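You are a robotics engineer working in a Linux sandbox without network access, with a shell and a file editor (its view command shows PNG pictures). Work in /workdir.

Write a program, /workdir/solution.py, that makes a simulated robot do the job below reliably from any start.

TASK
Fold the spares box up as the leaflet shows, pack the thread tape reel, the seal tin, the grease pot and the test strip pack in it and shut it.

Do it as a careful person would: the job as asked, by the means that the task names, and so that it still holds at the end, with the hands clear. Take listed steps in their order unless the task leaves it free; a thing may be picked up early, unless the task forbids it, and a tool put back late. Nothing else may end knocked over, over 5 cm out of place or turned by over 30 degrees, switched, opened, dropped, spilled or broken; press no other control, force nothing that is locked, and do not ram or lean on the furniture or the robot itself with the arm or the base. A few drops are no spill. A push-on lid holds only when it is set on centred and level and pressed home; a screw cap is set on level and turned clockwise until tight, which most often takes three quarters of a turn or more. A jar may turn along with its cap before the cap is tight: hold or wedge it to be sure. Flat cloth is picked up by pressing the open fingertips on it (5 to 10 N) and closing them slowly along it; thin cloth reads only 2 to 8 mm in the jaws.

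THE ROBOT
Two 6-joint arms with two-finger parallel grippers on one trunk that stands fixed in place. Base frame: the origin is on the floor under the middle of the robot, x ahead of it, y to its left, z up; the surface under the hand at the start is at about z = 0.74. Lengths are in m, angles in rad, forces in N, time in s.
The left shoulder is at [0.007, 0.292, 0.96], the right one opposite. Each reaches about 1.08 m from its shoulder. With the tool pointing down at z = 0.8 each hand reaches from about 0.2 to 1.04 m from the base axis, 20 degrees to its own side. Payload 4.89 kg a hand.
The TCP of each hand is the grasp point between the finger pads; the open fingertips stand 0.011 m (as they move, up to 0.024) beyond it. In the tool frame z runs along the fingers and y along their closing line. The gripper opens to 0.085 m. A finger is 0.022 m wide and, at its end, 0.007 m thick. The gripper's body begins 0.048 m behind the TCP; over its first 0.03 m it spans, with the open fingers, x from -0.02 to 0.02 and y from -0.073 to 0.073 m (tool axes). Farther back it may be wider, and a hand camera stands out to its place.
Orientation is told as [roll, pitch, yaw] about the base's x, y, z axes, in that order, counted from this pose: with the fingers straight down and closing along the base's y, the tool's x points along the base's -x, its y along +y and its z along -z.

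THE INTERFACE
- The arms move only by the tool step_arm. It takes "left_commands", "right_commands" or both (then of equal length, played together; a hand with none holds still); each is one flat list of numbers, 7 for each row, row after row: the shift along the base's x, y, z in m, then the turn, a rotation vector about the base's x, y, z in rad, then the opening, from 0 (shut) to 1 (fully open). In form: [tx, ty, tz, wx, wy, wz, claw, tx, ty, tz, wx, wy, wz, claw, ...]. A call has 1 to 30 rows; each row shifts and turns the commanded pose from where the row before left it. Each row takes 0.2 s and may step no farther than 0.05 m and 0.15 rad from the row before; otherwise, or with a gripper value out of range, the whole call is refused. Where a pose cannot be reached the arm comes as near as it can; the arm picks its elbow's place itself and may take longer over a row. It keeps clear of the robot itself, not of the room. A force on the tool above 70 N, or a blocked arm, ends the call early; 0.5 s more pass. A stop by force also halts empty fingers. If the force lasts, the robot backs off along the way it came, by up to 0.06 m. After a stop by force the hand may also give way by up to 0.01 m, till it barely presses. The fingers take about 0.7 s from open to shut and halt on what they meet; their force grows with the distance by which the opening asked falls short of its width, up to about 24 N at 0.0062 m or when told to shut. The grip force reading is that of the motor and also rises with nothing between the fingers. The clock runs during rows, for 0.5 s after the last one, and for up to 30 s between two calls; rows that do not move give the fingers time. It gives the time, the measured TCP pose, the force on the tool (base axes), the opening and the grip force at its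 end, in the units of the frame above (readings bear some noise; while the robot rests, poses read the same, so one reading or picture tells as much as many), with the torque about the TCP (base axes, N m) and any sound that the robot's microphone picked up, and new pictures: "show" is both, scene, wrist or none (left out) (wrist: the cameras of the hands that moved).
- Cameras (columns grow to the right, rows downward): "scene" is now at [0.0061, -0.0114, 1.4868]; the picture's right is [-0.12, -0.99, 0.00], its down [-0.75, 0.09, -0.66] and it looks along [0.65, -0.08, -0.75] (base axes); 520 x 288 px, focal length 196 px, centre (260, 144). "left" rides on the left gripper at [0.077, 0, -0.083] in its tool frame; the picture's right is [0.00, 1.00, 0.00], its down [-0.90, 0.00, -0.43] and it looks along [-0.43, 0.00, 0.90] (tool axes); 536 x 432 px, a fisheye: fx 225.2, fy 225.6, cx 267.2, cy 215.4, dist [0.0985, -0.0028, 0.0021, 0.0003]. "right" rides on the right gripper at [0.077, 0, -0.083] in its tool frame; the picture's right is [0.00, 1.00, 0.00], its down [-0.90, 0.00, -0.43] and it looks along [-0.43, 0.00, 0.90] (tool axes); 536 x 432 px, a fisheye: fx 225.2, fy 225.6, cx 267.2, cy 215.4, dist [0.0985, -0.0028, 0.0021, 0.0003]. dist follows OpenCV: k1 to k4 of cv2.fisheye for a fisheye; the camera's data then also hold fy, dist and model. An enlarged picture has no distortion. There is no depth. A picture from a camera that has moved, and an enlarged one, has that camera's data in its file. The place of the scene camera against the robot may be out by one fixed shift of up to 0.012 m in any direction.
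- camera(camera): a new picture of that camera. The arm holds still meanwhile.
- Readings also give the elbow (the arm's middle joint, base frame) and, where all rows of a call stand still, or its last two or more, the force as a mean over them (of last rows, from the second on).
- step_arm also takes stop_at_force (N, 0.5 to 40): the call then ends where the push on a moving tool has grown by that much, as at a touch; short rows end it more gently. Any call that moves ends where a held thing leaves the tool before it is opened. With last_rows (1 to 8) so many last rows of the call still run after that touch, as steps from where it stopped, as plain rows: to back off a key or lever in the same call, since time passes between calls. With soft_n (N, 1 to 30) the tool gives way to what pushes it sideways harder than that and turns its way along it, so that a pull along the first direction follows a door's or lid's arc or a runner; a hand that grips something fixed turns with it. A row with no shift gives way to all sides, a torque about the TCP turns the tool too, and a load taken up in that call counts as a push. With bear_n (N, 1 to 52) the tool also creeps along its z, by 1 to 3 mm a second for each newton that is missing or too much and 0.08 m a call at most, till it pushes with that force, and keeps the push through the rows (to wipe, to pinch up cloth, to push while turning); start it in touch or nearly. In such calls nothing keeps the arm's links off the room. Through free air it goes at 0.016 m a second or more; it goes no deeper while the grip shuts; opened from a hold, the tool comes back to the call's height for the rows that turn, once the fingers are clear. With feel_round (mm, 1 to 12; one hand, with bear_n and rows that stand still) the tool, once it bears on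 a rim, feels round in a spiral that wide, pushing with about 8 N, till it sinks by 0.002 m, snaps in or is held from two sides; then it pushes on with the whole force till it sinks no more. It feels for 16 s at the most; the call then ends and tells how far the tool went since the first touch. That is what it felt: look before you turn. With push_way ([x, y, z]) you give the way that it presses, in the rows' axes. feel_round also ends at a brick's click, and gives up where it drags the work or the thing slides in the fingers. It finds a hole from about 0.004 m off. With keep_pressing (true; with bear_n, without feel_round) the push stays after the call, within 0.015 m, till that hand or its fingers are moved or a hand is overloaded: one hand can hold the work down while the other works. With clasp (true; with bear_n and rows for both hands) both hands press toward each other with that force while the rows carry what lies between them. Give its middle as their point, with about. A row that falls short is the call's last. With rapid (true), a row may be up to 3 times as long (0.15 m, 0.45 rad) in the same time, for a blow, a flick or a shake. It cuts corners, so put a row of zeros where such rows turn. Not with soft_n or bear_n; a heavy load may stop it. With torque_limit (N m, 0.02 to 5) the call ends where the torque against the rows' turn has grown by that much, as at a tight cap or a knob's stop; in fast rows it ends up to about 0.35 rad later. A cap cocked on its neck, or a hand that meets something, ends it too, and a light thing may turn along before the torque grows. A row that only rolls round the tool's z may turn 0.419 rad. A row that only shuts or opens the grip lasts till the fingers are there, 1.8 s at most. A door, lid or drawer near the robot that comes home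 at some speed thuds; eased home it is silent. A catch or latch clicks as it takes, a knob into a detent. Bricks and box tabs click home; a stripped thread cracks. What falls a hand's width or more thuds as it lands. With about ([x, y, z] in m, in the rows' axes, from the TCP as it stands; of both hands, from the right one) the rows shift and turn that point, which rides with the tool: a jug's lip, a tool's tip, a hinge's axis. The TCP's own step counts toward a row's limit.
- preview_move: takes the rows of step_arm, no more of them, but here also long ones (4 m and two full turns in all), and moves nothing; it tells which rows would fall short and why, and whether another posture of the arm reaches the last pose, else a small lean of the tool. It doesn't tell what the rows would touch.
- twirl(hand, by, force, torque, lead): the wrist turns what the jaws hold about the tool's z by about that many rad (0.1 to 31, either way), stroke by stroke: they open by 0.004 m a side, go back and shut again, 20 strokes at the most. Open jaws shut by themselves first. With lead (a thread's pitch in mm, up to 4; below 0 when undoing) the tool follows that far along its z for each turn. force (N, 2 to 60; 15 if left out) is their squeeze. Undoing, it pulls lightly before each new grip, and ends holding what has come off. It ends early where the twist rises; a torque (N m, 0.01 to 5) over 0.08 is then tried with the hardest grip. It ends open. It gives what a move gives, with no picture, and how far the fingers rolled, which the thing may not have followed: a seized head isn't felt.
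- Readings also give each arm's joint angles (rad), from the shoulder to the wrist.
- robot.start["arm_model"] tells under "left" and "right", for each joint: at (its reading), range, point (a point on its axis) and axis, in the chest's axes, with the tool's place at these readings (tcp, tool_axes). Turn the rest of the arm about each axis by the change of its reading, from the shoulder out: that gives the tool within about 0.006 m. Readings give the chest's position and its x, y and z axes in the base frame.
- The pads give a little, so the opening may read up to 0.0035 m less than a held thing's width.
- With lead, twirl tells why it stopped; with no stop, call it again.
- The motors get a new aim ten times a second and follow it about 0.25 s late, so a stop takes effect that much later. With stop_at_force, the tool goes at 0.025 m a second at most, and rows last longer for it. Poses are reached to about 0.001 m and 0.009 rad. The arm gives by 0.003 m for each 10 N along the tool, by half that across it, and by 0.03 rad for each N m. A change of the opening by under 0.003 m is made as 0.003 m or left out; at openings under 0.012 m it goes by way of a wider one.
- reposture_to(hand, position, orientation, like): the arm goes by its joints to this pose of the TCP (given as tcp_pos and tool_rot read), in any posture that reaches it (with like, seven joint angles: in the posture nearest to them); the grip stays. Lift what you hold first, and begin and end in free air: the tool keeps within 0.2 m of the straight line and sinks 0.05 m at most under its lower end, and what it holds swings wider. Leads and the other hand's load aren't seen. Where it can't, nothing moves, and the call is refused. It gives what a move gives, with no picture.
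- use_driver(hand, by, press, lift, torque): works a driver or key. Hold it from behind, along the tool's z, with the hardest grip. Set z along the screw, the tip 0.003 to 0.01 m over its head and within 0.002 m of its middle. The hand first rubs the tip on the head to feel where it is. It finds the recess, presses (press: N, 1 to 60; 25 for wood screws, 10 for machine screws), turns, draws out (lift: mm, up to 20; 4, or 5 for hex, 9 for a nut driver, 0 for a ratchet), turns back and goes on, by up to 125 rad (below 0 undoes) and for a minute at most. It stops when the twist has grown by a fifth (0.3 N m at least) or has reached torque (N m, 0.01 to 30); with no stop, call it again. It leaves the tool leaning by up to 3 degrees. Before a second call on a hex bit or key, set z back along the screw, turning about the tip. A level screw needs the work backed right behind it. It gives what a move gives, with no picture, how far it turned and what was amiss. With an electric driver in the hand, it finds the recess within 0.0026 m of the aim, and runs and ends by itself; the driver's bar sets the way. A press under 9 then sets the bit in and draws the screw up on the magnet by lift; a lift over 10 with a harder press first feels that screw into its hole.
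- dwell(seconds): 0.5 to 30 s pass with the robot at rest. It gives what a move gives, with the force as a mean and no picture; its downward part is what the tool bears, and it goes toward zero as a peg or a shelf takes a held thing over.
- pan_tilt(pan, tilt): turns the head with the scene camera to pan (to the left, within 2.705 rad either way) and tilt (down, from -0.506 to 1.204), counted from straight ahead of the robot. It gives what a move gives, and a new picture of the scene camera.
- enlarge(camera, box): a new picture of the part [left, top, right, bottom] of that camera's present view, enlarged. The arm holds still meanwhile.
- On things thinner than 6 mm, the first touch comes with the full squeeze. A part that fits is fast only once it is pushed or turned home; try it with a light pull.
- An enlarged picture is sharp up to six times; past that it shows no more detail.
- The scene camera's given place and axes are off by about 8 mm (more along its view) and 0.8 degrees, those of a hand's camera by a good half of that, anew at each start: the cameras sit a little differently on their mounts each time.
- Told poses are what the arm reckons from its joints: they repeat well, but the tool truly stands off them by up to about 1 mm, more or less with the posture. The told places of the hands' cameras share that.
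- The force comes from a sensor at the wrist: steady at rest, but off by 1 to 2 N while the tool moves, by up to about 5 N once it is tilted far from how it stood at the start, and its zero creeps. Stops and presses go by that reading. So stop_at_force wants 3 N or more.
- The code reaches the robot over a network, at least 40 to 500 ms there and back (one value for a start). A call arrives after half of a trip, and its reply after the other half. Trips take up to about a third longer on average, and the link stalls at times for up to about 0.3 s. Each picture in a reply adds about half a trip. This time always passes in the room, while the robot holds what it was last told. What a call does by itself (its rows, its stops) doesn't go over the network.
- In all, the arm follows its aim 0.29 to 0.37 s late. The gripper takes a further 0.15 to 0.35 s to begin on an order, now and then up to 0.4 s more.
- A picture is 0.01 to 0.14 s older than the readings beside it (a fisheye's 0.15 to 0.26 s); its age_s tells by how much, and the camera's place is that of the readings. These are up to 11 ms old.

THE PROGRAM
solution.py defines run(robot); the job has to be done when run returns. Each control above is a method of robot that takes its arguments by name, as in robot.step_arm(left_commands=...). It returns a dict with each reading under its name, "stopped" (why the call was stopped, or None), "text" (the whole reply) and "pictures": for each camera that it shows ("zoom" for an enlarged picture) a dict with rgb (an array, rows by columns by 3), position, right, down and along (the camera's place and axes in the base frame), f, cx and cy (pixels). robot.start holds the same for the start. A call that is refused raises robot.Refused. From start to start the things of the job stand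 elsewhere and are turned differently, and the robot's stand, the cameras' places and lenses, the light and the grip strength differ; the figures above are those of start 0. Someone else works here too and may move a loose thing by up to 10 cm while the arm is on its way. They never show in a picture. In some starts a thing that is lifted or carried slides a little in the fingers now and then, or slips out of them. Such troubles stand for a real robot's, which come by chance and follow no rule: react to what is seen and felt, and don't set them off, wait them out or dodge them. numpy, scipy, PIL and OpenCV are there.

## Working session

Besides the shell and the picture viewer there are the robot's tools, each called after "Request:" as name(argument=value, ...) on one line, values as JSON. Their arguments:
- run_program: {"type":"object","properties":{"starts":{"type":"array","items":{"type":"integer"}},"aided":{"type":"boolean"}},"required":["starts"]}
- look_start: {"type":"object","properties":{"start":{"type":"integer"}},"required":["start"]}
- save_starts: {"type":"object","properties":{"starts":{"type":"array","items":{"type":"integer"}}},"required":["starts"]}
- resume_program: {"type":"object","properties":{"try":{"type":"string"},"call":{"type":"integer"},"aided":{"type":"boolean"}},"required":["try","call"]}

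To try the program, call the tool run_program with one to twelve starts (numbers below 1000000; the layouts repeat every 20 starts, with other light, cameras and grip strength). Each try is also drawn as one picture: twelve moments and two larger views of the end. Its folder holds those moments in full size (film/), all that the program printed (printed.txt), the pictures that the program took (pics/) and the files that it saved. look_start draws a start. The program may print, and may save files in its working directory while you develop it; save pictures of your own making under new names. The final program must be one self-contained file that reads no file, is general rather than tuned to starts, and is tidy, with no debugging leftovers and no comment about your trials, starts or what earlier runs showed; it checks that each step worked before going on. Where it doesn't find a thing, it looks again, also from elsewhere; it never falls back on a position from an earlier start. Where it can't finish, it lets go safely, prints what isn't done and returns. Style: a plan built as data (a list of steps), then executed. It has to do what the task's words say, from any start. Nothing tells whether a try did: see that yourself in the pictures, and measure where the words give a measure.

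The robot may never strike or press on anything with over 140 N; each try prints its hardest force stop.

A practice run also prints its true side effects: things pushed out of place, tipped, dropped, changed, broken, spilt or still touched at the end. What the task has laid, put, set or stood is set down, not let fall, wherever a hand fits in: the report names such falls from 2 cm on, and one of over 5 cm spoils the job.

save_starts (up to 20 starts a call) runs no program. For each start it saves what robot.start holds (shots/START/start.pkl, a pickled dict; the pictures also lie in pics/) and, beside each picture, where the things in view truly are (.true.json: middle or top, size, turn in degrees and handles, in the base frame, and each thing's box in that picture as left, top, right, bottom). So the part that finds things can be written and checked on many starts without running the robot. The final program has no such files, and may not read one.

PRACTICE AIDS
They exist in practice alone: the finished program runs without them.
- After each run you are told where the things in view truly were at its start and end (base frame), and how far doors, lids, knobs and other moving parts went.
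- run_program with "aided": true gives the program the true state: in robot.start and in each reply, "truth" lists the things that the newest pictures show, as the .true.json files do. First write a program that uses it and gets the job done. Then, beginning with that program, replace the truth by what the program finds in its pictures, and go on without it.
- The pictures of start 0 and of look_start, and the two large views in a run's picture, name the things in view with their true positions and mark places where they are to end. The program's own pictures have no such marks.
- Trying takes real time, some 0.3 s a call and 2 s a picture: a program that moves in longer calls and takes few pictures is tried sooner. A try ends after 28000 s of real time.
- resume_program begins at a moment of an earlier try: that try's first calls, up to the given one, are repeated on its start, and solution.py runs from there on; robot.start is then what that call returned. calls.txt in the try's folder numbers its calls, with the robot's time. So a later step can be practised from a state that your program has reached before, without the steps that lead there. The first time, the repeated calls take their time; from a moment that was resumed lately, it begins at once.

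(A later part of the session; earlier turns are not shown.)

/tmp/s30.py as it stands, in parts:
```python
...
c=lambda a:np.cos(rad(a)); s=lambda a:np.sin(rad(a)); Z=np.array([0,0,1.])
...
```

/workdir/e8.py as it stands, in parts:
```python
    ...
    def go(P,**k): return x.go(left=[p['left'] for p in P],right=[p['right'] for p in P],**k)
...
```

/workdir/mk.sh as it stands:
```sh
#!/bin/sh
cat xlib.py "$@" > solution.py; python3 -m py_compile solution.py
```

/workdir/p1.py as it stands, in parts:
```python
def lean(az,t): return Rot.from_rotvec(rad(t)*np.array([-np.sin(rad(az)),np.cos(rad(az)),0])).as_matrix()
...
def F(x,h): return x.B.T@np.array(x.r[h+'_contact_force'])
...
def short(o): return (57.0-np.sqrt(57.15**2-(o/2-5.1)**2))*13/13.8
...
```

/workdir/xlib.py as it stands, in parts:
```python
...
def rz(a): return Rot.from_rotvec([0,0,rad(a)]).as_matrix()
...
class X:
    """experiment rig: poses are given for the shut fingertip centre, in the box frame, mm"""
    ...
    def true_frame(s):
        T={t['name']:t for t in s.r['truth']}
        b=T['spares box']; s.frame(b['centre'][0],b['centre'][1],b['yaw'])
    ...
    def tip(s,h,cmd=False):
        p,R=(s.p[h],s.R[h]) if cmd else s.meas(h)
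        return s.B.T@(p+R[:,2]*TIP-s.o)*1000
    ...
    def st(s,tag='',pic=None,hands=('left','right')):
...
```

Request:
run_program(starts=[5,4,19,16], aided=true)

```text
start 5: the program ran to its end; ended at 19 s after 9 calls; force stops 0; side effects: none; picture: runs/039_start5/film.png
truly, at the start (base frame, m): spares box middle [0.708, -0.026, 0.741], turned -81.0 degrees; thread tape reel middle [0.746, -0.47, 0.752], turned 5.0 degrees; spares box inside top [0.709, -0.026, 0.743], turned -81.0 degrees; seal tin middle [0.841, -0.462, 0.753], turned 5.0 degrees; grease pot middle [0.737, -0.371, 0.753], turned 5.0 degrees; test strip pack middle [0.831, -0.357, 0.752], turned 5.0 degrees; spares box left front ear middle [0.595, 0.062, 0.741], turned to -0.0 degrees (shut 90.0, open 0.0); spares box left side middle [0.691, 0.077, 0.741], turned to -0.0 degrees (shut 90.0, open 0.0); spares box front wall middle [0.614, -0.042, 0.741], turned to -0.0 degrees (shut 90.0, open 0.0); spares box wall top middle [0.587, -0.046, 0.741], turned to -0.0 degrees (shut 90.0, open 0.0); spares box inner wall middle [0.561, -0.05, 0.741], turned to 0.0 degrees (shut 90.0, open 0.0); spares box left back ear middle [0.784, 0.092, 0.741], turned to 0.0 degrees (shut 90.0, open 0.0); spares box back wall middle [0.802, -0.011, 0.741], turned to -0.0 degrees (shut 90.0, open 0.0); spares box right front ear middle [0.628, -0.146, 0.741], turned to -0.0 degrees (shut 90.0, open 0.0); spares box right side middle [0.724, -0.13, 0.741], turned to -0.0 degrees (shut 90.0, open 0.0); spares box left lid wing middle [0.878, 0.097, 0.741], turned to 0.0 degrees (shut 90.0, open 0.0)
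truly, at the end (base frame, m): spares box middle [0.697, 0.0, 0.742], turned -25.0 degrees; thread tape reel middle [0.746, -0.47, 0.752], turned 5.0 degrees; spares box inside top [0.698, 0.001, 0.743], turned -25.0 degrees; seal tin middle [0.841, -0.462, 0.753], turned 5.0 degrees; grease pot middle [0.737, -0.371, 0.753], turned 5.0 degrees; test strip pack middle [0.831, -0.357, 0.752], turned 5.0 degrees; spares box front wall middle [0.657, -0.087, 0.741], turned to -0.0 degrees (shut 90.0, open 0.0); spares box right front ear middle [0.752, -0.133, 0.742], turned to 0.0 degrees (shut 90.0, open 0.0); spares box left lid wing middle [0.69, 0.21, 0.742], turned to 0.1 degrees (shut 90.0, open 0.0); spares box wall top middle [0.646, -0.111, 0.742], turned to 0.3 degrees (shut 90.0, open 0.0); spares box lid middle [0.774, 0.168, 0.741], turned to 0.0 degrees (shut 90.0, open 0.0); spares box left back ear middle [0.641, 0.13, 0.742], turned to 0.0 degrees (shut 90.0, open 0.0); spares box back wall middle [0.737, 0.086, 0.742], turned to -0.0 degrees (shut 90.0, open 0.0); spares box inner wall middle [0.635, -0.135, 0.742], turned to -0.0 degrees (shut 90.0, open 0.0); spares box right side middle [0.792, -0.044, 0.742], turned to 0.0 degrees (shut 90.0, open 0.0); spares box lid flap middle [0.81, 0.246, 0.742], turned to 0.1 degrees (shut 90.0, open 0.0)
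truly, parts that move: spares box left front ear turns from 90 (shut) to 0 (open) degrees: -0 at the start, -0 to -0 on the way, 0 at the end; spares box left side turns from 90 (shut) to 0 (open) degrees: -0 at the start, -0 to -0 on the way, 0 at the end; spares box front wall turns from 90 (shut) to 0 (open) degrees: -0 at the start, -0 to -0 on the way, -0 at the end; spares box wall top turns from 90 (shut) to 0 (open) degrees: -0 at the start, -0 to 0.3 on the way, 0.3 at the end; spares box inner wall turns from 90 (shut) to 0 (open) degrees: 0 at the start, 0 to 0 on the way, -0 at the end; spares box left back ear turns from 90 (shut) to 0 (open) degrees: 0 at the start, 0 to 0 on the way, 0 at the end; spares box back wall turns from 90 (shut) to 0 (open) degrees: -0 at the start, -0 to -0 on the way, -0 at the end; spares box right front ear turns from 90 (shut) to 0 (open) degrees: -0 at the start, -0 to -0 on the way, 0 at the end
press t7 L[905.3,5.0,4.5] F[-2.9,1.7,11.6] R[614.1,-41.0,4.2] F[-2.2,-1.2,14.1] box[708,-26,1] -81 tilt0
moved t8 L[847.4,56.8,4.7] F[2.2,-3.6,11.5] R[557.0,12.6,4.3] F[5.2,-3.3,12.8] box[659,20,2] -81 tilt0
turned t11 L[709.2,178.1,4.6] F[5.6,-1.0,12.6] R[704.7,-116.1,4.0] F[-6.4,0.7,14.7] box[697,0,2] -25 tilt0
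goal [ 0.706 -0.021  0.74 ]
a t14 box[-9,21,2] -25 tilt0
b t18 box[-9,21,2] -25 tilt0

start 4: the program ran to its end; ended at 20 s after 9 calls; force stops 0; side effects: none; picture: runs/039_start4/film.png
truly, at the start (base frame, m): spares box middle [0.605, 0.001, 0.741], turned 52.0 degrees; thread tape reel middle [0.68, -0.271, 0.752], turned -169.0 degrees; spares box inside top [0.604, 0.002, 0.743], turned 52.0 degrees; seal tin middle [0.587, -0.289, 0.753], turned -169.0 degrees; grease pot middle [0.699, -0.369, 0.753], turned -169.0 degrees; test strip pack middle [0.607, -0.392, 0.752], turned -169.0 degrees; spares box right side middle [0.67, 0.084, 0.741], turned to -0.0 degrees (shut 90.0, open 0.0); spares box right back ear middle [0.595, 0.142, 0.741], turned to 0.0 degrees (shut 90.0, open 0.0); spares box back wall middle [0.53, 0.06, 0.741], turned to -0.0 degrees (shut 90.0, open 0.0); spares box right front ear middle [0.747, 0.024, 0.741], turned to -0.0 degrees (shut 90.0, open 0.0); spares box front wall middle [0.68, -0.058, 0.741], turned to -0.0 degrees (shut 90.0, open 0.0); spares box right lid wing middle [0.515, 0.192, 0.741], turned to 0.0 degrees (shut 90.0, open 0.0); spares box wall top middle [0.702, -0.074, 0.741], turned to -0.0 degrees (shut 90.0, open 0.0); spares box lid middle [0.459, 0.115, 0.741], turned to -0.0 degrees (shut 90.0, open 0.0); spares box inner wall middle [0.723, -0.09, 0.741], turned to 0.0 degrees (shut 90.0, open 0.0); spares box left side middle [0.541, -0.082, 0.741], turned to 0.0 degrees (shut 90.0, open 0.0)
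truly, at the end (base frame, m): spares box middle [0.626, 0.057, 0.742], turned 20.0 degrees; thread tape reel middle [0.68, -0.271, 0.752], turned -169.0 degrees; spares box inside top [0.626, 0.059, 0.743], turned 20.0 degrees; seal tin middle [0.587, -0.289, 0.753], turned -169.0 degrees; grease pot middle [0.699, -0.369, 0.753], turned -169.0 degrees; test strip pack middle [0.607, -0.392, 0.752], turned -169.0 degrees; spares box lid middle [0.564, 0.232, 0.741], turned to 0.0 degrees (shut 90.0, open 0.0); spares box right lid wing middle [0.652, 0.266, 0.742], turned to 0.1 degrees (shut 90.0, open 0.0); spares box front wall middle [0.658, -0.033, 0.742], turned to 0.1 degrees (shut 90.0, open 0.0); spares box left front ear middle [0.56, -0.07, 0.742], turned to 0.1 degrees (shut 90.0, open 0.0); spares box left side middle [0.527, 0.022, 0.742], turned to 0.0 degrees (shut 90.0, open 0.0); spares box wall top middle [0.667, -0.058, 0.742], turned to 0.2 degrees (shut 90.0, open 0.0); spares box lid flap middle [0.535, 0.312, 0.742], turned to 0.2 degrees (shut 90.0, open 0.0); spares box back wall middle [0.594, 0.147, 0.742], turned to -0.0 degrees (shut 90.0, open 0.0); spares box inner wall middle [0.676, -0.083, 0.742], turned to -0.0 degrees (shut 90.0, open 0.0); spares box right back ear middle [0.693, 0.182, 0.742], turned to -0.0 degrees (shut 90.0, open 0.0)
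truly, parts that move: spares box right side turns from 90 (shut) to 0 (open) degrees: -0 at the start, -0 to 0.2 on the way, 0.2 at the end; spares box right back ear turns from 90 (shut) to 0 (open) degrees: 0 at the start, 0 to 0 on the way, -0 at the end; spares box back wall turns from 90 (shut) to 0 (open) degrees: -0 at the start, -0.1 to -0 on the way, -0 at the end; spares box right front ear turns from 90 (shut) to 0 (open) degrees: -0 at the start, -0 to 0.1 on the way, 0.1 at the end; spares box front wall turns from 90 (shut) to 0 (open) degrees: -0 at the start, -0 to 0.1 on the way, 0.1 at the end; spares box right lid wing turns from 90 (shut) to 0 (open) degrees: 0 at the start, 0 to 0.1 on the way, 0.1 at the end; spares box wall top turns from 90 (shut) to 0 (open) degrees: -0 at the start, -0 to 0.2 on the way, 0.2 at the end; spares box lid turns from 90 (shut) to 0 (open) degrees: -0 at the start, -0 to -0 on the way, 0 at the end
press t7 L[447.3,123.7,4.9] F[-2.9,1.9,19.5] R[679.2,-57.1,3.8] F[-2.4,-1.1,14.8] box[605,1,2] 52 tilt0
moved t9 L[486.4,211.0,4.8] F[-4.8,-5.7,21.0] R[720.4,31.0,4.1] F[-1.7,-6.8,14.9] box[643,77,2] 52 tilt0
turned t11 L[596.0,268.4,5.0] F[-9.9,1.6,19.6] R[601.6,-26.2,4.2] F[6.7,-0.2,14.8] box[627,58,2] 20 tilt0
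goal [0.599 0.069 0.74 ]
a t14 box[27,-12,2] 20 tilt0
b t19 box[27,-12,2] 20 tilt0

start 19: the program ran to its end; ended at 18 s after 9 calls; force stops 0; side effects: none; picture: runs/039_start19/film.png
truly, at the start (base frame, m): spares box middle [0.613, 0.031, 0.741], turned -111.0 degrees; thread tape reel middle [0.694, -0.401, 0.752], turned 28.0 degrees; spares box inside top [0.614, 0.03, 0.743], turned -111.0 degrees; seal tin middle [0.778, -0.357, 0.753], turned 28.0 degrees; grease pot middle [0.648, -0.313, 0.753], turned 28.0 degrees; test strip pack middle [0.729, -0.264, 0.752], turned 28.0 degrees; spares box left side middle [0.651, 0.129, 0.741], turned to -0.0 degrees (shut 90.0, open 0.0); spares box back wall middle [0.702, -0.004, 0.741], turned to -0.0 degrees (shut 90.0, open 0.0); spares box left back ear middle [0.739, 0.094, 0.741], turned to 0.0 degrees (shut 90.0, open 0.0); spares box front wall middle [0.524, 0.066, 0.741], turned to -0.0 degrees (shut 90.0, open 0.0); spares box right side middle [0.575, -0.067, 0.741], turned to -0.0 degrees (shut 90.0, open 0.0); spares box left front ear middle [0.56, 0.164, 0.741], turned to -0.0 degrees (shut 90.0, open 0.0); spares box wall top middle [0.499, 0.075, 0.741], turned to -0.0 degrees (shut 90.0, open 0.0); spares box right back ear middle [0.663, -0.101, 0.741], turned to 0.0 degrees (shut 90.0, open 0.0); goods tray middle [0.706, -0.316, 0.745], turned 28.0 degrees; spares box lid middle [0.785, -0.036, 0.741], turned to 0.0 degrees (shut 90.0, open 0.0)
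truly, at the end (base frame, m): spares box middle [0.592, 0.091, 0.742], turned -32.0 degrees; thread tape reel middle [0.694, -0.401, 0.752], turned 28.0 degrees; spares box inside top [0.593, 0.092, 0.743], turned -32.0 degrees; seal tin middle [0.778, -0.357, 0.753], turned 28.0 degrees; grease pot middle [0.648, -0.313, 0.753], turned 28.0 degrees; test strip pack middle [0.729, -0.264, 0.752], turned 28.0 degrees; spares box right front ear middle [0.629, -0.048, 0.742], turned to 0.0 degrees (shut 90.0, open 0.0); spares box left back ear middle [0.554, 0.227, 0.742], turned to 0.0 degrees (shut 90.0, open 0.0); spares box left lid wing middle [0.612, 0.3, 0.742], turned to 0.1 degrees (shut 90.0, open 0.0); spares box back wall middle [0.643, 0.171, 0.742], turned to -0.0 degrees (shut 90.0, open 0.0); spares box lid middle [0.691, 0.248, 0.742], turned to 0.0 degrees (shut 90.0, open 0.0); spares box right side middle [0.681, 0.035, 0.742], turned to 0.0 degrees (shut 90.0, open 0.0); spares box front wall middle [0.542, 0.01, 0.742], turned to 0.0 degrees (shut 90.0, open 0.0); spares box wall top middle [0.527, -0.013, 0.742], turned to 0.5 degrees (shut 90.0, open 0.0); spares box inner wall middle [0.513, -0.035, 0.742], turned to -0.0 degrees (shut 90.0, open 0.0); spares box lid flap middle [0.736, 0.32, 0.742], turned to 0.1 degrees (shut 90.0, open 0.0)
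truly, parts that move: spares box left side turns from 90 (shut) to 0 (open) degrees: -0 at the start, -0 to 0.1 on the way, 0.1 at the end; spares box back wall turns from 90 (shut) to 0 (open) degrees: -0 at the start, -0 to -0 on the way, -0 at the end; spares box left back ear turns from 90 (shut) to 0 (open) degrees: 0 at the start, 0 to 0 on the way, 0 at the end; spares box front wall turns from 90 (shut) to 0 (open) degrees: -0 at the start, -0 to -0 on the way, 0 at the end; spares box right side turns from 90 (shut) to 0 (open) degrees: -0 at the start, -0 to -0 on the way, 0 at the end; spares box left front ear turns from 90 (shut) to 0 (open) degrees: -0 at the start, -0 to -0 on the way, 0 at the end; spares box wall top turns from 90 (shut) to 0 (open) degrees: -0 at the start, -0 to 0.5 on the way, 0.5 at the end; spares box right back ear turns from 90 (shut) to 0 (open) degrees: 0 at the start, 0 to 0 on the way, -0 at the end
press t6 L[799.7,-40.5,5.0] F[-3.1,1.8,14.2] R[524.8,65.4,4.4] F[-2.8,-2.4,14.7] box[613,31,1] -111 tilt0
moved t8 L[753.3,64.1,5.2] F[0.2,-5.7,15.4] R[479.0,171.1,4.3] F[3.5,-6.0,13.8] box[575,123,2] -112 tilt0
turned t11 L[623.4,258.1,5.1] F[7.2,-0.9,17.6] R[619.0,-36.6,4.1] F[-6.5,0.4,13.4] WT=0 box[593,91,1] -33 tilt0
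goal [0.62  0.058 0.74 ]
a t14 box[-28,33,2] -32 tilt0
b t18 WT=0 box[-28,33,2] -32 tilt0

start 16: the program ran to its end; ended at 20 s after 9 calls; force stops 0; side effects: none; picture: runs/039_start16/film.png
truly, at the start (base frame, m): spares box middle [0.762, 0.096, 0.741], turned 20.0 degrees; thread tape reel middle [0.648, -0.197, 0.752], turned -132.0 degrees; spares box inside top [0.761, 0.098, 0.743], turned 20.0 degrees; seal tin middle [0.585, -0.268, 0.753], turned -132.0 degrees; grease pot middle [0.723, -0.264, 0.753], turned -132.0 degrees; test strip pack middle [0.663, -0.338, 0.752], turned -132.0 degrees; spares box lid middle [0.698, 0.27, 0.741], turned to 0.0 degrees (shut 90.0, open 0.0); spares box back wall middle [0.729, 0.185, 0.741], turned to -0.0 degrees (shut 90.0, open 0.0); spares box left lid wing middle [0.608, 0.24, 0.741], turned to 0.0 degrees (shut 90.0, open 0.0); spares box lid flap middle [0.668, 0.35, 0.741], turned to 0.0 degrees (shut 90.0, open 0.0); spares box left back ear middle [0.631, 0.149, 0.741], turned to 0.0 degrees (shut 90.0, open 0.0); spares box right lid wing middle [0.786, 0.305, 0.741], turned to 0.0 degrees (shut 90.0, open 0.0); spares box right back ear middle [0.828, 0.221, 0.741], turned to 0.0 degrees (shut 90.0, open 0.0); goods tray middle [0.667, -0.281, 0.745], turned -132.0 degrees; spares box left side middle [0.663, 0.06, 0.741], turned to -0.0 degrees (shut 90.0, open 0.0); spares box right side middle [0.861, 0.132, 0.741], turned to -0.0 degrees (shut 90.0, open 0.0)
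truly, at the end (base frame, m): spares box middle [0.705, 0.126, 0.742], turned 8.0 degrees; thread tape reel middle [0.648, -0.197, 0.752], turned -132.0 degrees; spares box inside top [0.704, 0.127, 0.743], turned 8.0 degrees; seal tin middle [0.585, -0.268, 0.753], turned -132.0 degrees; grease pot middle [0.723, -0.264, 0.753], turned -132.0 degrees; spares box lid middle [0.678, 0.309, 0.742], turned to 0.0 degrees (shut 90.0, open 0.0); spares box front wall middle [0.718, 0.031, 0.741], turned to 0.0 degrees (shut 90.0, open 0.0); spares box wall top middle [0.722, 0.005, 0.742], turned to 0.1 degrees (shut 90.0, open 0.0); spares box left front ear middle [0.615, 0.014, 0.742], turned to 0.0 degrees (shut 90.0, open 0.0); spares box lid flap middle [0.666, 0.393, 0.742], turned to 0.1 degrees (shut 90.0, open 0.0); spares box back wall middle [0.691, 0.22, 0.742], turned to -0.0 degrees (shut 90.0, open 0.0); spares box inner wall middle [0.726, -0.022, 0.742], turned to -0.0 degrees (shut 90.0, open 0.0); spares box right lid wing middle [0.771, 0.325, 0.742], turned to 0.1 degrees (shut 90.0, open 0.0); spares box left side middle [0.601, 0.11, 0.742], turned to 0.0 degrees (shut 90.0, open 0.0); spares box left lid wing middle [0.584, 0.298, 0.742], turned to 0.1 degrees (shut 90.0, open 0.0); spares box right back ear middle [0.795, 0.234, 0.742], turned to -0.0 degrees (shut 90.0, open 0.0)
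truly, parts that move: spares box lid turns from 90 (shut) to 0 (open) degrees: 0 at the start, 0 to 0 on the way, 0 at the end; spares box back wall turns from 90 (shut) to 0 (open) degrees: -0 at the start, -0.1 to -0 on the way, -0 at the end; spares box left lid wing turns from 90 (shut) to 0 (open) degrees: 0 at the start, 0 to 0.1 on the way, 0.1 at the end; spares box lid flap turns from 90 (shut) to 0 (open) degrees: 0 at the start, 0 to 0.1 on the way, 0.1 at the end; spares box left back ear turns from 90 (shut) to 0 (open) degrees: 0 at the start, 0 to 0 on the way, 0 at the end; spares box right lid wing turns from 90 (shut) to 0 (open) degrees: 0 at the start, 0 to 0.1 on the way, 0.1 at the end; spares box right back ear turns from 90 (shut) to 0 (open) degrees: 0 at the start, 0 to 0 on the way, -0 at the end; spares box left side turns from 90 (shut) to 0 (open) degrees: -0 at the start, -0 to -0 on the way, 0 at the end
press t8 L[693.7,284.4,4.9] F[-2.0,-0.1,17.9] R[793.8,7.1,4.6] F[-2.9,-1.8,12.6] box[762,96,1] 20 tilt0
moved t10 L[637.1,324.1,5.2] F[6.2,-3.5,15.9] R[737.0,47.4,4.5] F[3.2,-4.2,12.3] box[713,132,2] 20 tilt0
turned t11 L[679.7,333.0,4.9] F[-8.6,-0.9,19.6] R[684.6,39.5,4.5] F[6.0,-0.4,10.8] box[705,126,2] 9 tilt0
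goal [0.682 0.133 0.74 ]
a t15 box[23,-7,2] 8 tilt0
b t19 box[23,-7,2] 8 tilt0
```

```bash
cd /workdir && cat > e9.py <<'E'
def run(robot):
    x=X(robot); x.true_frame(); sg=1
    for name,R,g,z,v in (('corner',lean(150,15),0,-3,30),('corner',lean(150,15),0,-3,240),('corner hard',lean(150,15),0,-10,120),('flat',rz(0),0,-3,120),('xedge',lean(180,15),0,-3,120),('yedge',lean(90,15),0,-3,120),('open',rz(0),.6,-3,120),('open lean',lean(180,15),.6,-3,120),('ajar',lean(90,20),.25,0,120)):
        z-=short(g*85) if g else 0
        x.go(left=[((0,0,30),R,g),((0,0,12),R,g)],hold=2); x.go(left=[((0,0,z),R,g)],v=30,hold=1); a=x.tip('left')
        x.go(left=[((0,70*sg,z),R,g)],v=v,hold=2); f=F(x,'left'); b=x.tip('left'); x.go(left=[((0,70*sg,40),R,g)],show='wrist')
        x.st(f'{name} v{v} F{np.round(f,1)} hand {b[1]-a[1]:.1f}',None,()); x.true_frame(); sg=-sg
E
./mk.sh p1.py e9.py
```

```text
(no output)
```

Request:
run_program(starts=[9], aided=true)

```text
start 9: the program ran to its end; ended at 75 s after 39 calls; force stops 0; side effects: none; picture: runs/040_start9/film.png
truly, at the start (base frame, m): spares box middle [0.627, 0.001, 0.741], turned 0.0 degrees; thread tape reel middle [0.667, -0.489, 0.752], turned 63.0 degrees; spares box inside top [0.627, 0.002, 0.743], turned 0.0 degrees; seal tin middle [0.709, -0.404, 0.753], turned 63.0 degrees; grease pot middle [0.577, -0.445, 0.753], turned 63.0 degrees; test strip pack middle [0.615, -0.357, 0.752], turned 63.0 degrees; spares box left side middle [0.522, 0.001, 0.741], turned to -0.0 degrees (shut 90.0, open 0.0); spares box left front ear middle [0.522, -0.096, 0.741], turned to -0.0 degrees (shut 90.0, open 0.0); spares box left back ear middle [0.523, 0.096, 0.741], turned to 0.0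 degrees (shut 90.0, open 0.0); spares box front wall middle [0.627, -0.095, 0.741], turned to -0.0 degrees (shut 90.0, open 0.0); spares box wall top middle [0.627, -0.121, 0.741], turned to -0.0 degrees (shut 90.0, open 0.0); spares box inner wall middle [0.626, -0.148, 0.741], turned to 0.0 degrees (shut 90.0, open 0.0); spares box back wall middle [0.628, 0.096, 0.741], turned to -0.0 degrees (shut 90.0, open 0.0); spares box left lid wing middle [0.533, 0.189, 0.741], turned to 0.0 degrees (shut 90.0, open 0.0); spares box right side middle [0.732, 0.0, 0.741], turned to -0.0 degrees (shut 90.0, open 0.0); spares box right front ear middle [0.732, -0.097, 0.741], turned to -0.0 degrees (shut 90.0, open 0.0)
truly, at the end (base frame, m): spares box middle [0.637, 0.009, 0.742], turned -4.0 degrees; thread tape reel middle [0.667, -0.489, 0.752], turned 63.0 degrees; spares box inside top [0.637, 0.011, 0.743], turned -4.0 degrees; seal tin middle [0.709, -0.404, 0.753], turned 63.0 degrees; grease pot middle [0.577, -0.445, 0.753], turned 63.0 degrees; test strip pack middle [0.615, -0.357, 0.752], turned 63.0 degrees; spares box back wall middle [0.644, 0.104, 0.741], turned to -0.0 degrees (shut 90.0, open 0.0); spares box right back ear middle [0.748, 0.096, 0.742], turned to 0.3 degrees (shut 90.0, open 0.0); spares box left back ear middle [0.539, 0.111, 0.742], turned to 0.1 degrees (shut 90.0, open 0.0); spares box left side middle [0.532, 0.016, 0.742], turned to 0.1 degrees (shut 90.0, open 0.0); spares box right side middle [0.742, 0.002, 0.742], turned to 0.3 degrees (shut 90.0, open 0.0); spares box lid middle [0.65, 0.194, 0.741], turned to 0.0 degrees (shut 90.0, open 0.0); spares box front wall middle [0.63, -0.086, 0.742], turned to 0.0 degrees (shut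 90.0, open 0.0); spares box left lid wing middle [0.556, 0.203, 0.742], turned to 0.0 degrees (shut 90.0, open 0.0); spares box right lid wing middle [0.745, 0.19, 0.742], turned to 0.0 degrees (shut 90.0, open 0.0); spares box wall top middle [0.628, -0.113, 0.742], turned to -0.0 degrees (shut 90.0, open 0.0)
truly, parts that move: spares box left side turns from 90 (shut) to 0 (open) degrees: -0 at the start, -0 to 0.1 on the way, 0.1 at the end; spares box left front ear turns from 90 (shut) to 0 (open) degrees: -0 at the start, -0 to 0.1 on the way, 0.1 at the end; spares box left back ear turns from 90 (shut) to 0 (open) degrees: 0 at the start, 0 to 0.1 on the way, 0.1 at the end; spares box front wall turns from 90 (shut) to 0 (open) degrees: -0 at the start, -0 to 0.1 on the way, 0 at the end; spares box wall top turns from 90 (shut) to 0 (open) degrees: -0 at the start, -0 to -0 on the way, -0 at the end; spares box inner wall turns from 90 (shut) to 0 (open) degrees: 0 at the start, 0 to 0 on the way, -0 at the end; spares box back wall turns from 90 (shut) to 0 (open) degrees: -0 at the start, -0 to -0 on the way, -0 at the end; spares box left lid wing turns from 90 (shut) to 0 (open) degrees: 0 at the start, 0 to 0 on the way, 0 at the end
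corner v30 F[-1.5 -5.9 17.2] hand 66.2 t10 box[2,58,2] -1 tilt0
corner v240 F[-0.4  7.6 16.6] hand -68.8 t17 box[3,-62,2] 0 tilt0
corner hard v120 F[ -0.9 -11.7  29.7] hand 63.8 t24 box[1,59,2] -1 tilt0
flat v120 F[ 0.1  6.  13.4] hand -68.7 t32 box[2,-59,2] 0 tilt0
xedge v120 F[-0.  -5.5 16.5] hand 66.8 t39 box[1,58,2] -1 tilt0
yedge v120 F[-0.8  6.  13.9] hand -67.7 t47 box[2,-62,2] 0 tilt0
   (left tool)
open v120 F[-0.3 -3.4 11.7] hand 68.2 t56 box[1,51,2] -1 tilt0
   (left tool)
   (left tool)
open lean v120 F[-0.1  7.9 19.2] hand -67.3 t67 box[1,-59,2] 1 tilt0
ajar v120 F[-0.7 -0.2  4. ] hand 68.0 t75 box[0,24,2] -1 tilt0
```

```bash
cd /workdir && mkdir -p src && cat > src/a_geom.py <<'E'
"""Fold the spares box, pack the four spares in it and shut it.

Lengths are in mm and angles in degrees. World points are the robot's base frame with z counted
from the table top. The box frame has its origin in the middle of the box's floor, y toward the
lid and z up.
"""
import re
from collections import namedtuple

import cv2
import numpy as np
from scipy.spatial.transform import Rotation

TABLE = np.array([0.0, 0.0, 740.0])
X, Y, Z = np.eye(3)
HANDS = ("left", "right")


def cos(a):
    return np.cos(np.radians(a))


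def sin(a):
    return np.sin(np.radians(a))


def unit(v):
    return v / (np.linalg.norm(v, axis=-1, keepdims=True) + 1e-12)


def turn(axis, angle):
    return cv2.Rodrigues(np.radians(angle) * np.asarray(axis, float))[0]


def heading(azimuth):
    return np.array([cos(azimuth), sin(azimuth), 0.0])


# ------------------------------------------------------------------------------ the box

CARD = 2.9
HALF_WIDTH, HALF_DEPTH, WALL = 81.5, 71.5, 47.0
LID_HALF, FLAP_CREASE = 77.3, 252.0

# A panel's outline is given on the flat blank and begins with the two ends of its crease.
# `folds` numbers those of its edges that are creases over their whole length.
Panel = namedtuple("Panel", "parent outline folds")


def make_panels():
    def strip(y0, y1, half):
        return [(-half, y0), (half, y0), (half, y1), (-half, y1)]

    def both_halves(points):
        return [(-points[0][0], points[0][1])] + points + [(-x, y) for x, y in points[:0:-1]]

    panels = {
        "floor": Panel(None, strip(-HALF_DEPTH, HALF_DEPTH, HALF_WIDTH), (0, 1, 2, 3)),
        "front wall": Panel("floor", strip(-HALF_DEPTH, -118.5, 83), (0, 2)),
        "wall top": Panel("front wall", strip(-118.5, -125.3, 79), (0, 2)),
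        "inner wall": Panel("wall top", both_halves(
            [(79, -125.3), (76.5, -169.5), (62, -169.5), (61, -172), (29, -172), (28, -169.5)]), (0,)),
        "back wall": Panel("floor", strip(HALF_DEPTH, 118.5, HALF_WIDTH), (0, 2)),
        "lid": Panel("back wall", strip(118.5, FLAP_CREASE, LID_HALF), (0, 1, 2, 3)),
        "flap": Panel("lid", both_halves([(73, FLAP_CREASE), (62, 290)]), (0,)),
    }
    for side, sign in (("near", -1), ("far", 1)):
        for name, parent, outline in (
                ("side", "floor", [(HALF_WIDTH, -68), (HALF_WIDTH, 68), (128.5, 68), (128.5, -68)]),
                ("front ear", side + " side", [(84.5, -68), (127, -68), (127, -105), (117, -127), (84.5, -127)]),
                ("back ear", side + " side", [(84.5, 68), (127, 68), (127, 100), (117, 121), (84.5, 121)]),
                ("wing", "lid", [(LID_HALF, 125), (LID_HALF, 245), (113, 225), (113, 165), (100, 140)])):
            folds = (0, 1, 3) if name == "side" else (0,)
            panels[f"{side} {name}"] = Panel(parent, [(sign * x, y) for x, y in outline], folds)
    return panels


PANELS = make_panels()


def edge_samples(panel, spacing=4.0):
    """Points along a panel's edges, their outward normals and whether they lie on a crease."""
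    corners = np.array([(x, y, CARD / 2) for x, y in panel.outline])
    ends = np.roll(corners, -1, axis=0)
    winding = np.sign(np.cross(corners, ends)[:, 2].sum())
    points, normals, creases = [], [], []
    for i, (a, b) in enumerate(zip(corners, ends)):
        length = np.linalg.norm(b - a)
        for d in np.arange(3.0, length - 2.0, spacing):
            points.append(a + (b - a) * d / length)
            normals.append(np.cross(b - a, Z) * winding / length)
            creases.append(i in panel.folds)
    return np.array(points), np.array(normals), np.array(creases)


EDGES = {name: edge_samples(panel) for name, panel in PANELS.items()}


def panel_mask(panel):
    mask = np.zeros((640, 640), np.uint8)
    return cv2.fillPoly(mask, [np.round(np.array(panel.outline) + 320).astype(np.int32)], 1) > 0


MASKS = {name: panel_mask(panel) for name, panel in PANELS.items()}


def panel_frames(box):
    """Rotation and shift of every panel, for a box given as {x, y, yaw, and each crease's angle}."""
    frames = {"floor": (turn(Z, box["yaw"]), np.array([box["x"], box["y"], 0.0]))}
    for name, panel in PANELS.items():
        if panel.parent:
            pivot = np.array([*panel.outline[0], CARD / 2])
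            fold = turn(np.cross(Z, EDGES[name][1][0]), box[name])
            rot, shift = frames[panel.parent]
            frames[name] = (rot @ fold, shift + rot @ (pivot - fold @ pivot))
    return frames


def card_on_rays(frames, eye, points):
    """For the rays from the eye through the points: is there card before them, and behind them?"""
    before = np.zeros(len(points), bool)
    behind = before.copy()
    reach = np.linalg.norm(points - eye, axis=1)
    rays = (points - eye) / reach[:, None]
    for name, (rot, shift) in frames.items():
        origin, ways = (eye - shift) @ rot, rays @ rot
        depth = (CARD / 2 - origin[2]) / (ways[:, 2] + 1e-12)
        cells = np.clip(origin[:2] + ways[:, :2] * depth[:, None] + 320.5, 0, 639).astype(int)
        hit = MASKS[name][cells[:, 1], cells[:, 0]] & (depth > 0)
        before |= hit & (depth < reach)
        behind |= hit & (depth >= reach)
    return before, behind


E
cat > src/b_vision.py <<'E'
# ------------------------------------------------------------------------------ seeing

class View:
    """A picture with its camera; `error` (3 shifts, 3 turns, camera axes) corrects the mounting."""

    def __init__(self, picture, error):
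        self.data, self.error = picture, error
        self.rgb = np.asarray(picture["rgb"], np.float32)
        self.told_eye = 1000 * np.asarray(picture["position"], float) - TABLE
        self.told_axes = np.array([picture[k] for k in ("right", "down", "along")], float).T
        self.white = cv2.GaussianBlur(np.log(np.minimum(self.rgb[..., 0], self.rgb[..., 2]) + 60), (0, 0), 0.6)

    def pose(self):
        return self.told_eye + self.told_axes @ self.error[:3], self.told_axes @ turn(self.error[3:], 1)

    def project(self, points):
        eye, axes = self.pose()
        local, d = (points - eye) @ axes, self.data
        if d.get("model") == "fisheye":
            r = np.hypot(local[..., 0], local[..., 1]) + 1e-9
            theta = np.arctan2(r, local[..., 2])
            scale = theta * np.polyval([*d["dist"][::-1], 1.0], theta ** 2) / r
        else:
            scale = 1 / np.maximum(local[..., 2], 1.0)
        return local[..., :2] * scale[..., None] * (d["f"], d.get("fy") or d["f"]) + (d["cx"], d["cy"]) - 0.5

    @staticmethod
    def sample(image, pixels):
        """Values at a 2-D array of pixel positions; NaN outside the picture."""
        return cv2.remap(image, pixels.astype(np.float32), None, cv2.INTER_LINEAR,
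                         borderMode=cv2.BORDER_CONSTANT, borderValue=(np.nan,) * 3)

    def from_above(self, image, middle, half, step, z):
        """The picture laid out on the level plane at height z, and the world point of each cell."""
        xs, ys = (m + np.arange(-h, h + step / 2, step) for m, h in zip(middle, half))
        grid = np.stack([*np.meshgrid(xs, ys), np.full((len(ys), len(xs)), float(z))], -1)
        return self.sample(image, self.project(grid)), grid


class Outline:
    """The places where one view should see the white card end, for a box in a given state."""

    def __init__(self, view, box, names=tuple(PANELS)):
        self.view, self.parts = view, []
        eye, frames = view.pose()[0], panel_frames(box)
        for name in names:
            flat, normals, creases = EDGES[name]
            rot, shift = frames[name]
            sight = unit((eye - shift) @ rot - flat)
            face = np.sign(sight[:, 2:]) * Z
            across = unit(np.abs(sight[:, 2:]) * normals - np.sum(sight * normals, 1, keepdims=True) * face)
            cut_shows = ~creases & (np.sum(sight * normals, 1) > 0.4)
            self.parts.append([name, flat + face * CARD / 2, across, cut_shows, np.abs(sight[:, 2]) > 0.08])
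        points = self.points(frames)
        across = np.concatenate([part[2] @ frames[part[0]][0].T for part in self.parts])
        cut_shows, face_shows = (np.concatenate([part[i] for part in self.parts]) for i in (3, 4))
        hidden = card_on_rays(frames, eye, points + 4 * unit(eye - points))[0]
        card_beside = np.logical_or(*card_on_rays(frames, eye, points + 4.5 * across))
        self.keep = ~hidden & (cut_shows | face_shows & ~card_beside)
        self.names = np.concatenate([[part[0]] * len(part[1]) for part in self.parts])[self.keep]
        self.per_mm = (view.project(points + across) - view.project(points))[self.keep]
        self.pixels = view.project(points[self.keep])

    def points(self, frames):
        return np.concatenate([part[1] @ frames[part[0]][0].T + frames[part[0]][1] for part in self.parts])

    def contrast(self, pixels):
        """How much darker it gets across the edge at pixels[trial, sample]."""
        step = unit(self.per_mm) * np.maximum(np.linalg.norm(self.per_mm, axis=1, keepdims=True), 1.0)
        inside, outside = (self.view.sample(self.view.white, pixels + s * step) for s in (-1, 1))
        return np.nan_to_num(inside - outside)

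    def match(self, reach):
        """Offset (mm) from each sample to the nearest clear edge, and how much that counts."""
        offsets = np.linspace(-reach, reach, 31)
        contrast = self.contrast(self.pixels + offsets[:, None, None] * self.per_mm)
        best = np.argmax(contrast * (1 - 0.15 * (offsets[:, None] / reach) ** 4), axis=0)
        strength = contrast[best, np.arange(len(best))] * (best > 0) * (best < len(offsets) - 1)
        return offsets[best], np.clip((strength - 0.04) / 0.1, 0, 1)

    def offsets(self, frames):
        """How far (mm) the samples have moved across their edges once the panels stand at `frames`."""
        moved = self.view.project(self.points(frames)[self.keep]) - self.pixels
        return np.sum(moved * self.per_mm, 1) / np.sum(self.per_mm ** 2, 1)


def fit_box(views, box, spreads, reaches=(5, 3, 2), errors=()):
    """Fit the named numbers of the box, and the given camera errors, to the edges in the views.

    `spreads` tells how far each number may be off. Returns the box and the share of its edges
    that were found.
    """
    box, names = dict(box), list(spreads)
    values = np.concatenate([[box[n] for n in names], *errors])
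    prior = np.concatenate([values[:len(names)], np.zeros(6 * len(errors))])
    stiffness = 2.0 / np.array([*spreads.values(), *[8, 8, 8, 0.8, 0.8, 0.8] * len(errors)])

    def adopt(v):
        box.update(zip(names, v))
        for error, part in zip(errors, v[len(names):].reshape(-1, 6)):
            error[:] = part
        frames = panel_frames(box)
        return np.concatenate([outline.offsets(frames) for outline in outlines])

    for reach in reaches:
        outlines = [Outline(view, box) for view in views]
        seen, trust = (np.concatenate(a) for a in zip(*[outline.match(reach) for outline in outlines]))
        slopes = np.array([adopt(values + 0.05 * e) / 0.05 for e in np.eye(len(values))]).T
        step = np.zeros(len(values))
        for scale in reach * np.array([1, 0.6, 0.4, 0.3, 0.3]):
            weights = trust / (1 + ((seen - slopes @ step) / scale) ** 2) ** 2
            step = np.linalg.solve(slopes.T * weights @ slopes + np.diag(stiffness ** 2),
                                   slopes.T @ (weights * seen) + stiffness ** 2 * (prior - values))
        values = values + step
        misses = seen - adopt(values)
    return box, float(np.mean(trust * (np.abs(misses) < 1.2)))


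def search_box(view, box, middle, half, yaws, step=4.0):
    """Coarse pose of the box: where its silhouette best matches something white on the table."""
    image, grid = view.from_above(view.white, middle, np.add(half, 320), step, 0)
    image = np.nan_to_num(np.clip(image, *np.nanpercentile(image, (15, 97))), nan=np.nanmedian(image))
    eye, size, best = view.pose()[0], int(320 / step), (-np.inf,)
    for yaw in yaws:
        shape = np.zeros((2 * size + 1,) * 2, np.float32)
        for name, (rot, shift) in panel_frames({**box, "x": middle[0], "y": middle[1], "yaw": yaw}).items():
            corners = np.array([(x, y, CARD) for x, y in PANELS[name].outline]) @ rot.T + shift
            cast = eye + (corners - eye) * (eye[2] / (eye[2] - corners[:, 2:]))
            cv2.fillPoly(shape, [np.round((cast[:, :2] - middle) / step + size).astype(np.int32)], 1.0)
        score = cv2.matchTemplate(image.astype(np.float32), shape - cv2.blur(shape, (7, 7)), cv2.TM_CCORR)
        _, peak, _, (col, row) = cv2.minMaxLoc(score)
        best = max(best, (peak, *grid[row + size, col + size, :2], yaw))
    return {**box, "x": best[1], "y": best[2], "yaw": float(best[3])}


E
cat > tv.py <<'E'
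import json,glob,time,pickle
from PIL import Image
exec(open('src/a_geom.py').read()+open('src/b_vision.py').read())
def load(p):
    p=p.replace('.png',''); c=json.load(open(p+'.json')); c['rgb']=np.array(Image.open(p+'.png').convert('RGB')); return c
def flat(x=0,y=0,yaw=0): return {**{n:0. for n in PANELS},'x':x,'y':y,'yaw':yaw}
POSE={'x':30,'y':30,'yaw':10}
def P(b): return f"{b['x']:.1f} {b['y']:.1f} {b['yaw']:.2f}"
def draw(v,box,sc=2):
    im=cv2.resize(v.rgb.astype(np.uint8),None,fx=sc,fy=sc,interpolation=cv2.INTER_CUBIC); o=Outline(v,box); off,tr=o.match(2)
    for p,d,t in zip(o.pixels,off,tr): cv2.circle(im,tuple(np.round((p+.5)*sc-.5).astype(int).tolist()),1,(0,255,0) if t>.5 and abs(d)<1.2 else (255,0,0),-1)
    return im
E
cat > t1.py <<'E'
exec(open('tv.py').read())
for s in range(20):
    st=pickle.load(open(f'shots/{s}/start.pkl','rb')); d={}
    for f in glob.glob(f'shots/{s}/pics/*.true.json'):
        for t in json.load(open(f))['things']: d[t['name']]=t
    T=d['spares box']; t0=time.time(); v=View(st['pictures']['scene'],np.zeros(6))
    b=search_box(v,flat(),(640,30),(300,300),range(-180,180,5)); t1=time.time(); b2,q=fit_box([v],b,POSE,(12,8,5))
    print(s,np.round([b2['x']-T['centre'][0]*1000,b2['y']-T['centre'][1]*1000,b2['yaw']-T['yaw']],1),round(q,2),round(t1-t0,2),round(time.time()-t1,2),end=' | ')
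print(); acc=[]
for s,T in ((5,(697,0,-25)),(4,(626,57,20)),(19,(592,91,-32)),(16,(705,126,8))):
    fs=sorted(glob.glob(f'runs/039_start{s}/pics/*.png')); E={k:np.zeros(6) for k in('left','right','zoom')}
    fs=[f for f in fs if 'scene' not in f][-5:]; V=[View(load(f),E[f.split('_')[-1][:-4]]) for f in fs]
    b=search_box(V[-1],flat(),(T[0]+20,T[1]-10),(100,100),range(-45,45,5)); b,q=fit_box(V[-1:],b,POSE,(12,8,5)); t0=time.time()
    print(s,T,'scene',P(b),q)
    b,q=fit_box(V,b,POSE,(16,12,8,5,3,2),list(E.values())); print('  ',P(b),round(q,2),round(time.time()-t0,2),{k:np.round(e,1).tolist() for k,e in E.items()})
    print('  ',[P(fit_box([v],b,POSE)[0]) for v in V])
    xs,ys=np.meshgrid(np.arange(-140,140,.25),np.arange(300,-180,-.25)); G=np.stack([xs,ys,xs*0+CARD],-1)@turn(Z,b['yaw']).T+[b['x'],b['y'],0]
    acc+=[v.sample(v.rgb,v.project(G)) for v in V]
Image.fromarray(np.hstack([draw(v,b,1.4) for v in V[:2]])).save('v/a.png')
m=np.nanmedian(acc,0); np.save('v/med.npy',m)
E
python3 t1.py
```

```text
0 [-2.1  5.9 -0.5] 0.36 0.31 0.02 | 1 [ 0.9 -4.6  0. ] 0.62 0.3 0.02 | 2 [2.4 1.7 0.2] 0.61 0.26 0.02 | 3 [13.  -6.1  0.4] 0.63 0.24 0.02 | 4 [ -1.3 -22.1  -0.3] 0.42 0.24 0.02 | 5 [  3.3 -19.8   0.2] 0.35 0.27 0.02 | 6 [-24.9  -2.7  -0. ] 0.31 0.26 0.02 | 7 [15.9  8.7 -0. ] 0.29 0.25 0.02 | 8 [18.4 24.7  0. ] 0.33 0.26 0.02 | 9 [20.3 -2.3 -0.5] 0.29 0.25 0.02 | 10 [ -6.1 -10.2   0.1] 0.69 0.27 0.02 | 11 [-1.8 -8.2  0.4] 0.41 0.26 0.02 | 12 [4.2 0.8 0.6] 0.5 0.26 0.02 | 13 [-27.5   0.9   0.8] 0.39 0.28 0.02 | 14 [-22.9   8.7   0.2] 0.56 0.26 0.02 | 15 [15.  14.9 -0.5] 0.27 0.26 0.02 | 16 [-5.6 -0.4  1.3] 0.3 0.26 0.02 | 17 [ 2.3 -5.  -1. ] 0.27 0.27 0.02 | 18 [-8.4  7.6 -0.3] 0.61 0.25 0.02 | 19 [-9.7  5.7 -1.1] 0.24 0.25 0.02 | 
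5 (697, 0, -25) scene 700.2 -20.8 -24.45 0.7405549883842468
   696.2 -2.1 -24.38 0.64 0.25 {'left': [-1.8, 1.5, -1.7, -0.6, -0.3, -0.5], 'right': [3.5, -1.4, 4.8, 0.6, 0.5, -0.4], 'zoom': [-5.1, 4.2, -1.4, -0.2, -0.7, 0.1]}
   ['697.5 0.5 -24.39', '696.2 -2.2 -24.39', '696.6 -1.2 -24.75', '696.2 -2.2 -24.46', '696.2 -2.1 -24.35']
4 (626, 57, 20) scene 626.0 32.9 19.67 0.681415855884552
   626.5 56.6 19.77 0.66 0.29 {'left': [0.4, 1.7, -15.0, 0.3, 0.1, -0.6], 'right': [1.5, 0.6, 4.8, 0.7, 0.3, -0.2], 'zoom': [-7.1, 2.8, 3.8, -0.2, -1.0, 0.0]}
   ['626.3 57.3 19.65', '626.6 56.4 19.91', '625.5 59.2 19.91', '626.6 56.4 19.77', '626.5 56.5 19.76']
19 (592, 91, -32) scene 575.3 94.8 -33.41 0.28035274147987366
   592.6 90.1 -32.66 0.63 0.26 {'left': [-1.3, 2.5, 1.8, 0.4, 0.4, 0.1], 'right': [-3.5, -2.0, 3.9, -0.2, -0.1, -0.1], 'zoom': [2.2, 3.7, -19.4, 1.0, 0.4, -0.1]}
   ['592.6 90.3 -32.74', '592.6 90.1 -32.71', '592.6 90.3 -32.58', '592.5 90.1 -32.65', '592.6 90.1 -32.61']
16 (705, 126, 8) scene 699.3 120.3 9.76 0.5530633330345154
   704.7 124.9 8.34 0.68 0.26 {'left': [-4.2, 1.5, 9.0, 0.4, -0.6, -0.1], 'right': [-3.1, 0.0, -1.2, 0.3, -0.2, -0.3], 'zoom': [-6.1, 1.9, 15.8, 0.1, -0.0, 1.0]}
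   ['704.7 126.2 8.25', '704.6 124.9 8.55', '704.3 128.4 8.52', '704.8 124.9 8.19', '704.7 125.0 8.42']
```

View /workdir/v/a.png

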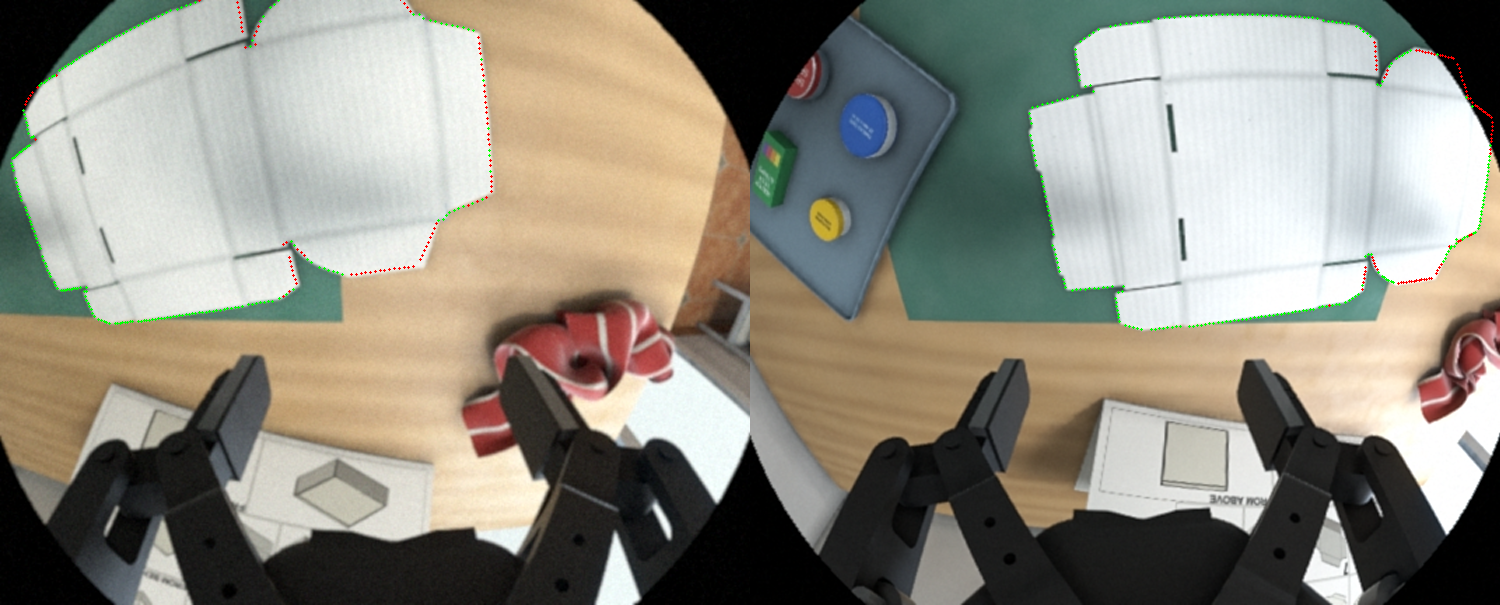

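```bash
cd /workdir && cat > t2.py <<'E'
exec(open('tv.py').read())
from collections import defaultdict
A=defaultdict(list)
for s in range(20):
    d={}
    for f in glob.glob(f'shots/{s}/pics/*.true.json'):
        for t in json.load(open(f))['things']: d[t['name']]=t
    T=d['spares box']; o=np.array(T['centre']); R=turn(Z,T['yaw'])
    for k,t in d.items():
        if k.startswith('spares box ') and 'pivot' in t:
            n=k[11:].replace('left ','').replace('right ','')
            for key in('centre','pivot'):
                p=(np.array(t[key])-o)@R*1000; A[n,key].append([abs(p[0]),p[1]])
for k,v in sorted(A.items()): print(k,len(v),np.round(np.mean(v,0),1))
m=np.load('v/med.npy'); m=np.nan_to_num(m); m=((m+m[:,::-1])/2)[:,560:]
im=np.ascontiguousarray(m.astype(np.uint8))
for n,p in PANELS.items():
    cv2.polylines(im,[np.round([(x*4,(300-y)*4) for x,y in p.outline]).astype(np.int32)],True,(255,0,0),1)
Image.fromarray(np.hstack([im[:960],im[960:]])).save('v/a.png')
E
python3 t2.py
```

```text
('back ear', 'centre') 29 [105.   94.6]
('back ear', 'pivot') 29 [105.9  68.1]
('back wall', 'centre') 20 [ 0.6 95.2]
('back wall', 'pivot') 20 [ 0.3 71.6]
('front ear', 'centre') 22 [105.  -97.4]
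('front ear', 'pivot') 22 [105.8 -68.2]
('front wall', 'centre') 17 [  0.6 -95.2]
('front wall', 'pivot') 17 [  0.4 -71.7]
('inner wall', 'centre') 12 [   0.7 -148.7]
('inner wall', 'pivot') 12 [   0.6 -125.3]
('lid', 'centre') 12 [  0.9 185.4]
('lid', 'pivot') 12 [  0.5 118.7]
('lid flap', 'centre') 3 [  1.8 270.9]
('lid flap', 'pivot') 3 [  1.3 251.9]
('lid wing', 'centre') 22 [ 94.8 188.2]
('lid wing', 'pivot') 22 [ 77.1 185.3]
('side', 'centre') 36 [105.1  -0. ]
('side', 'pivot') 36 [81.4  0. ]
('wall top', 'centre') 13 [   0.6 -122.2]
('wall top', 'pivot') 13 [   0.5 -118.6]
```

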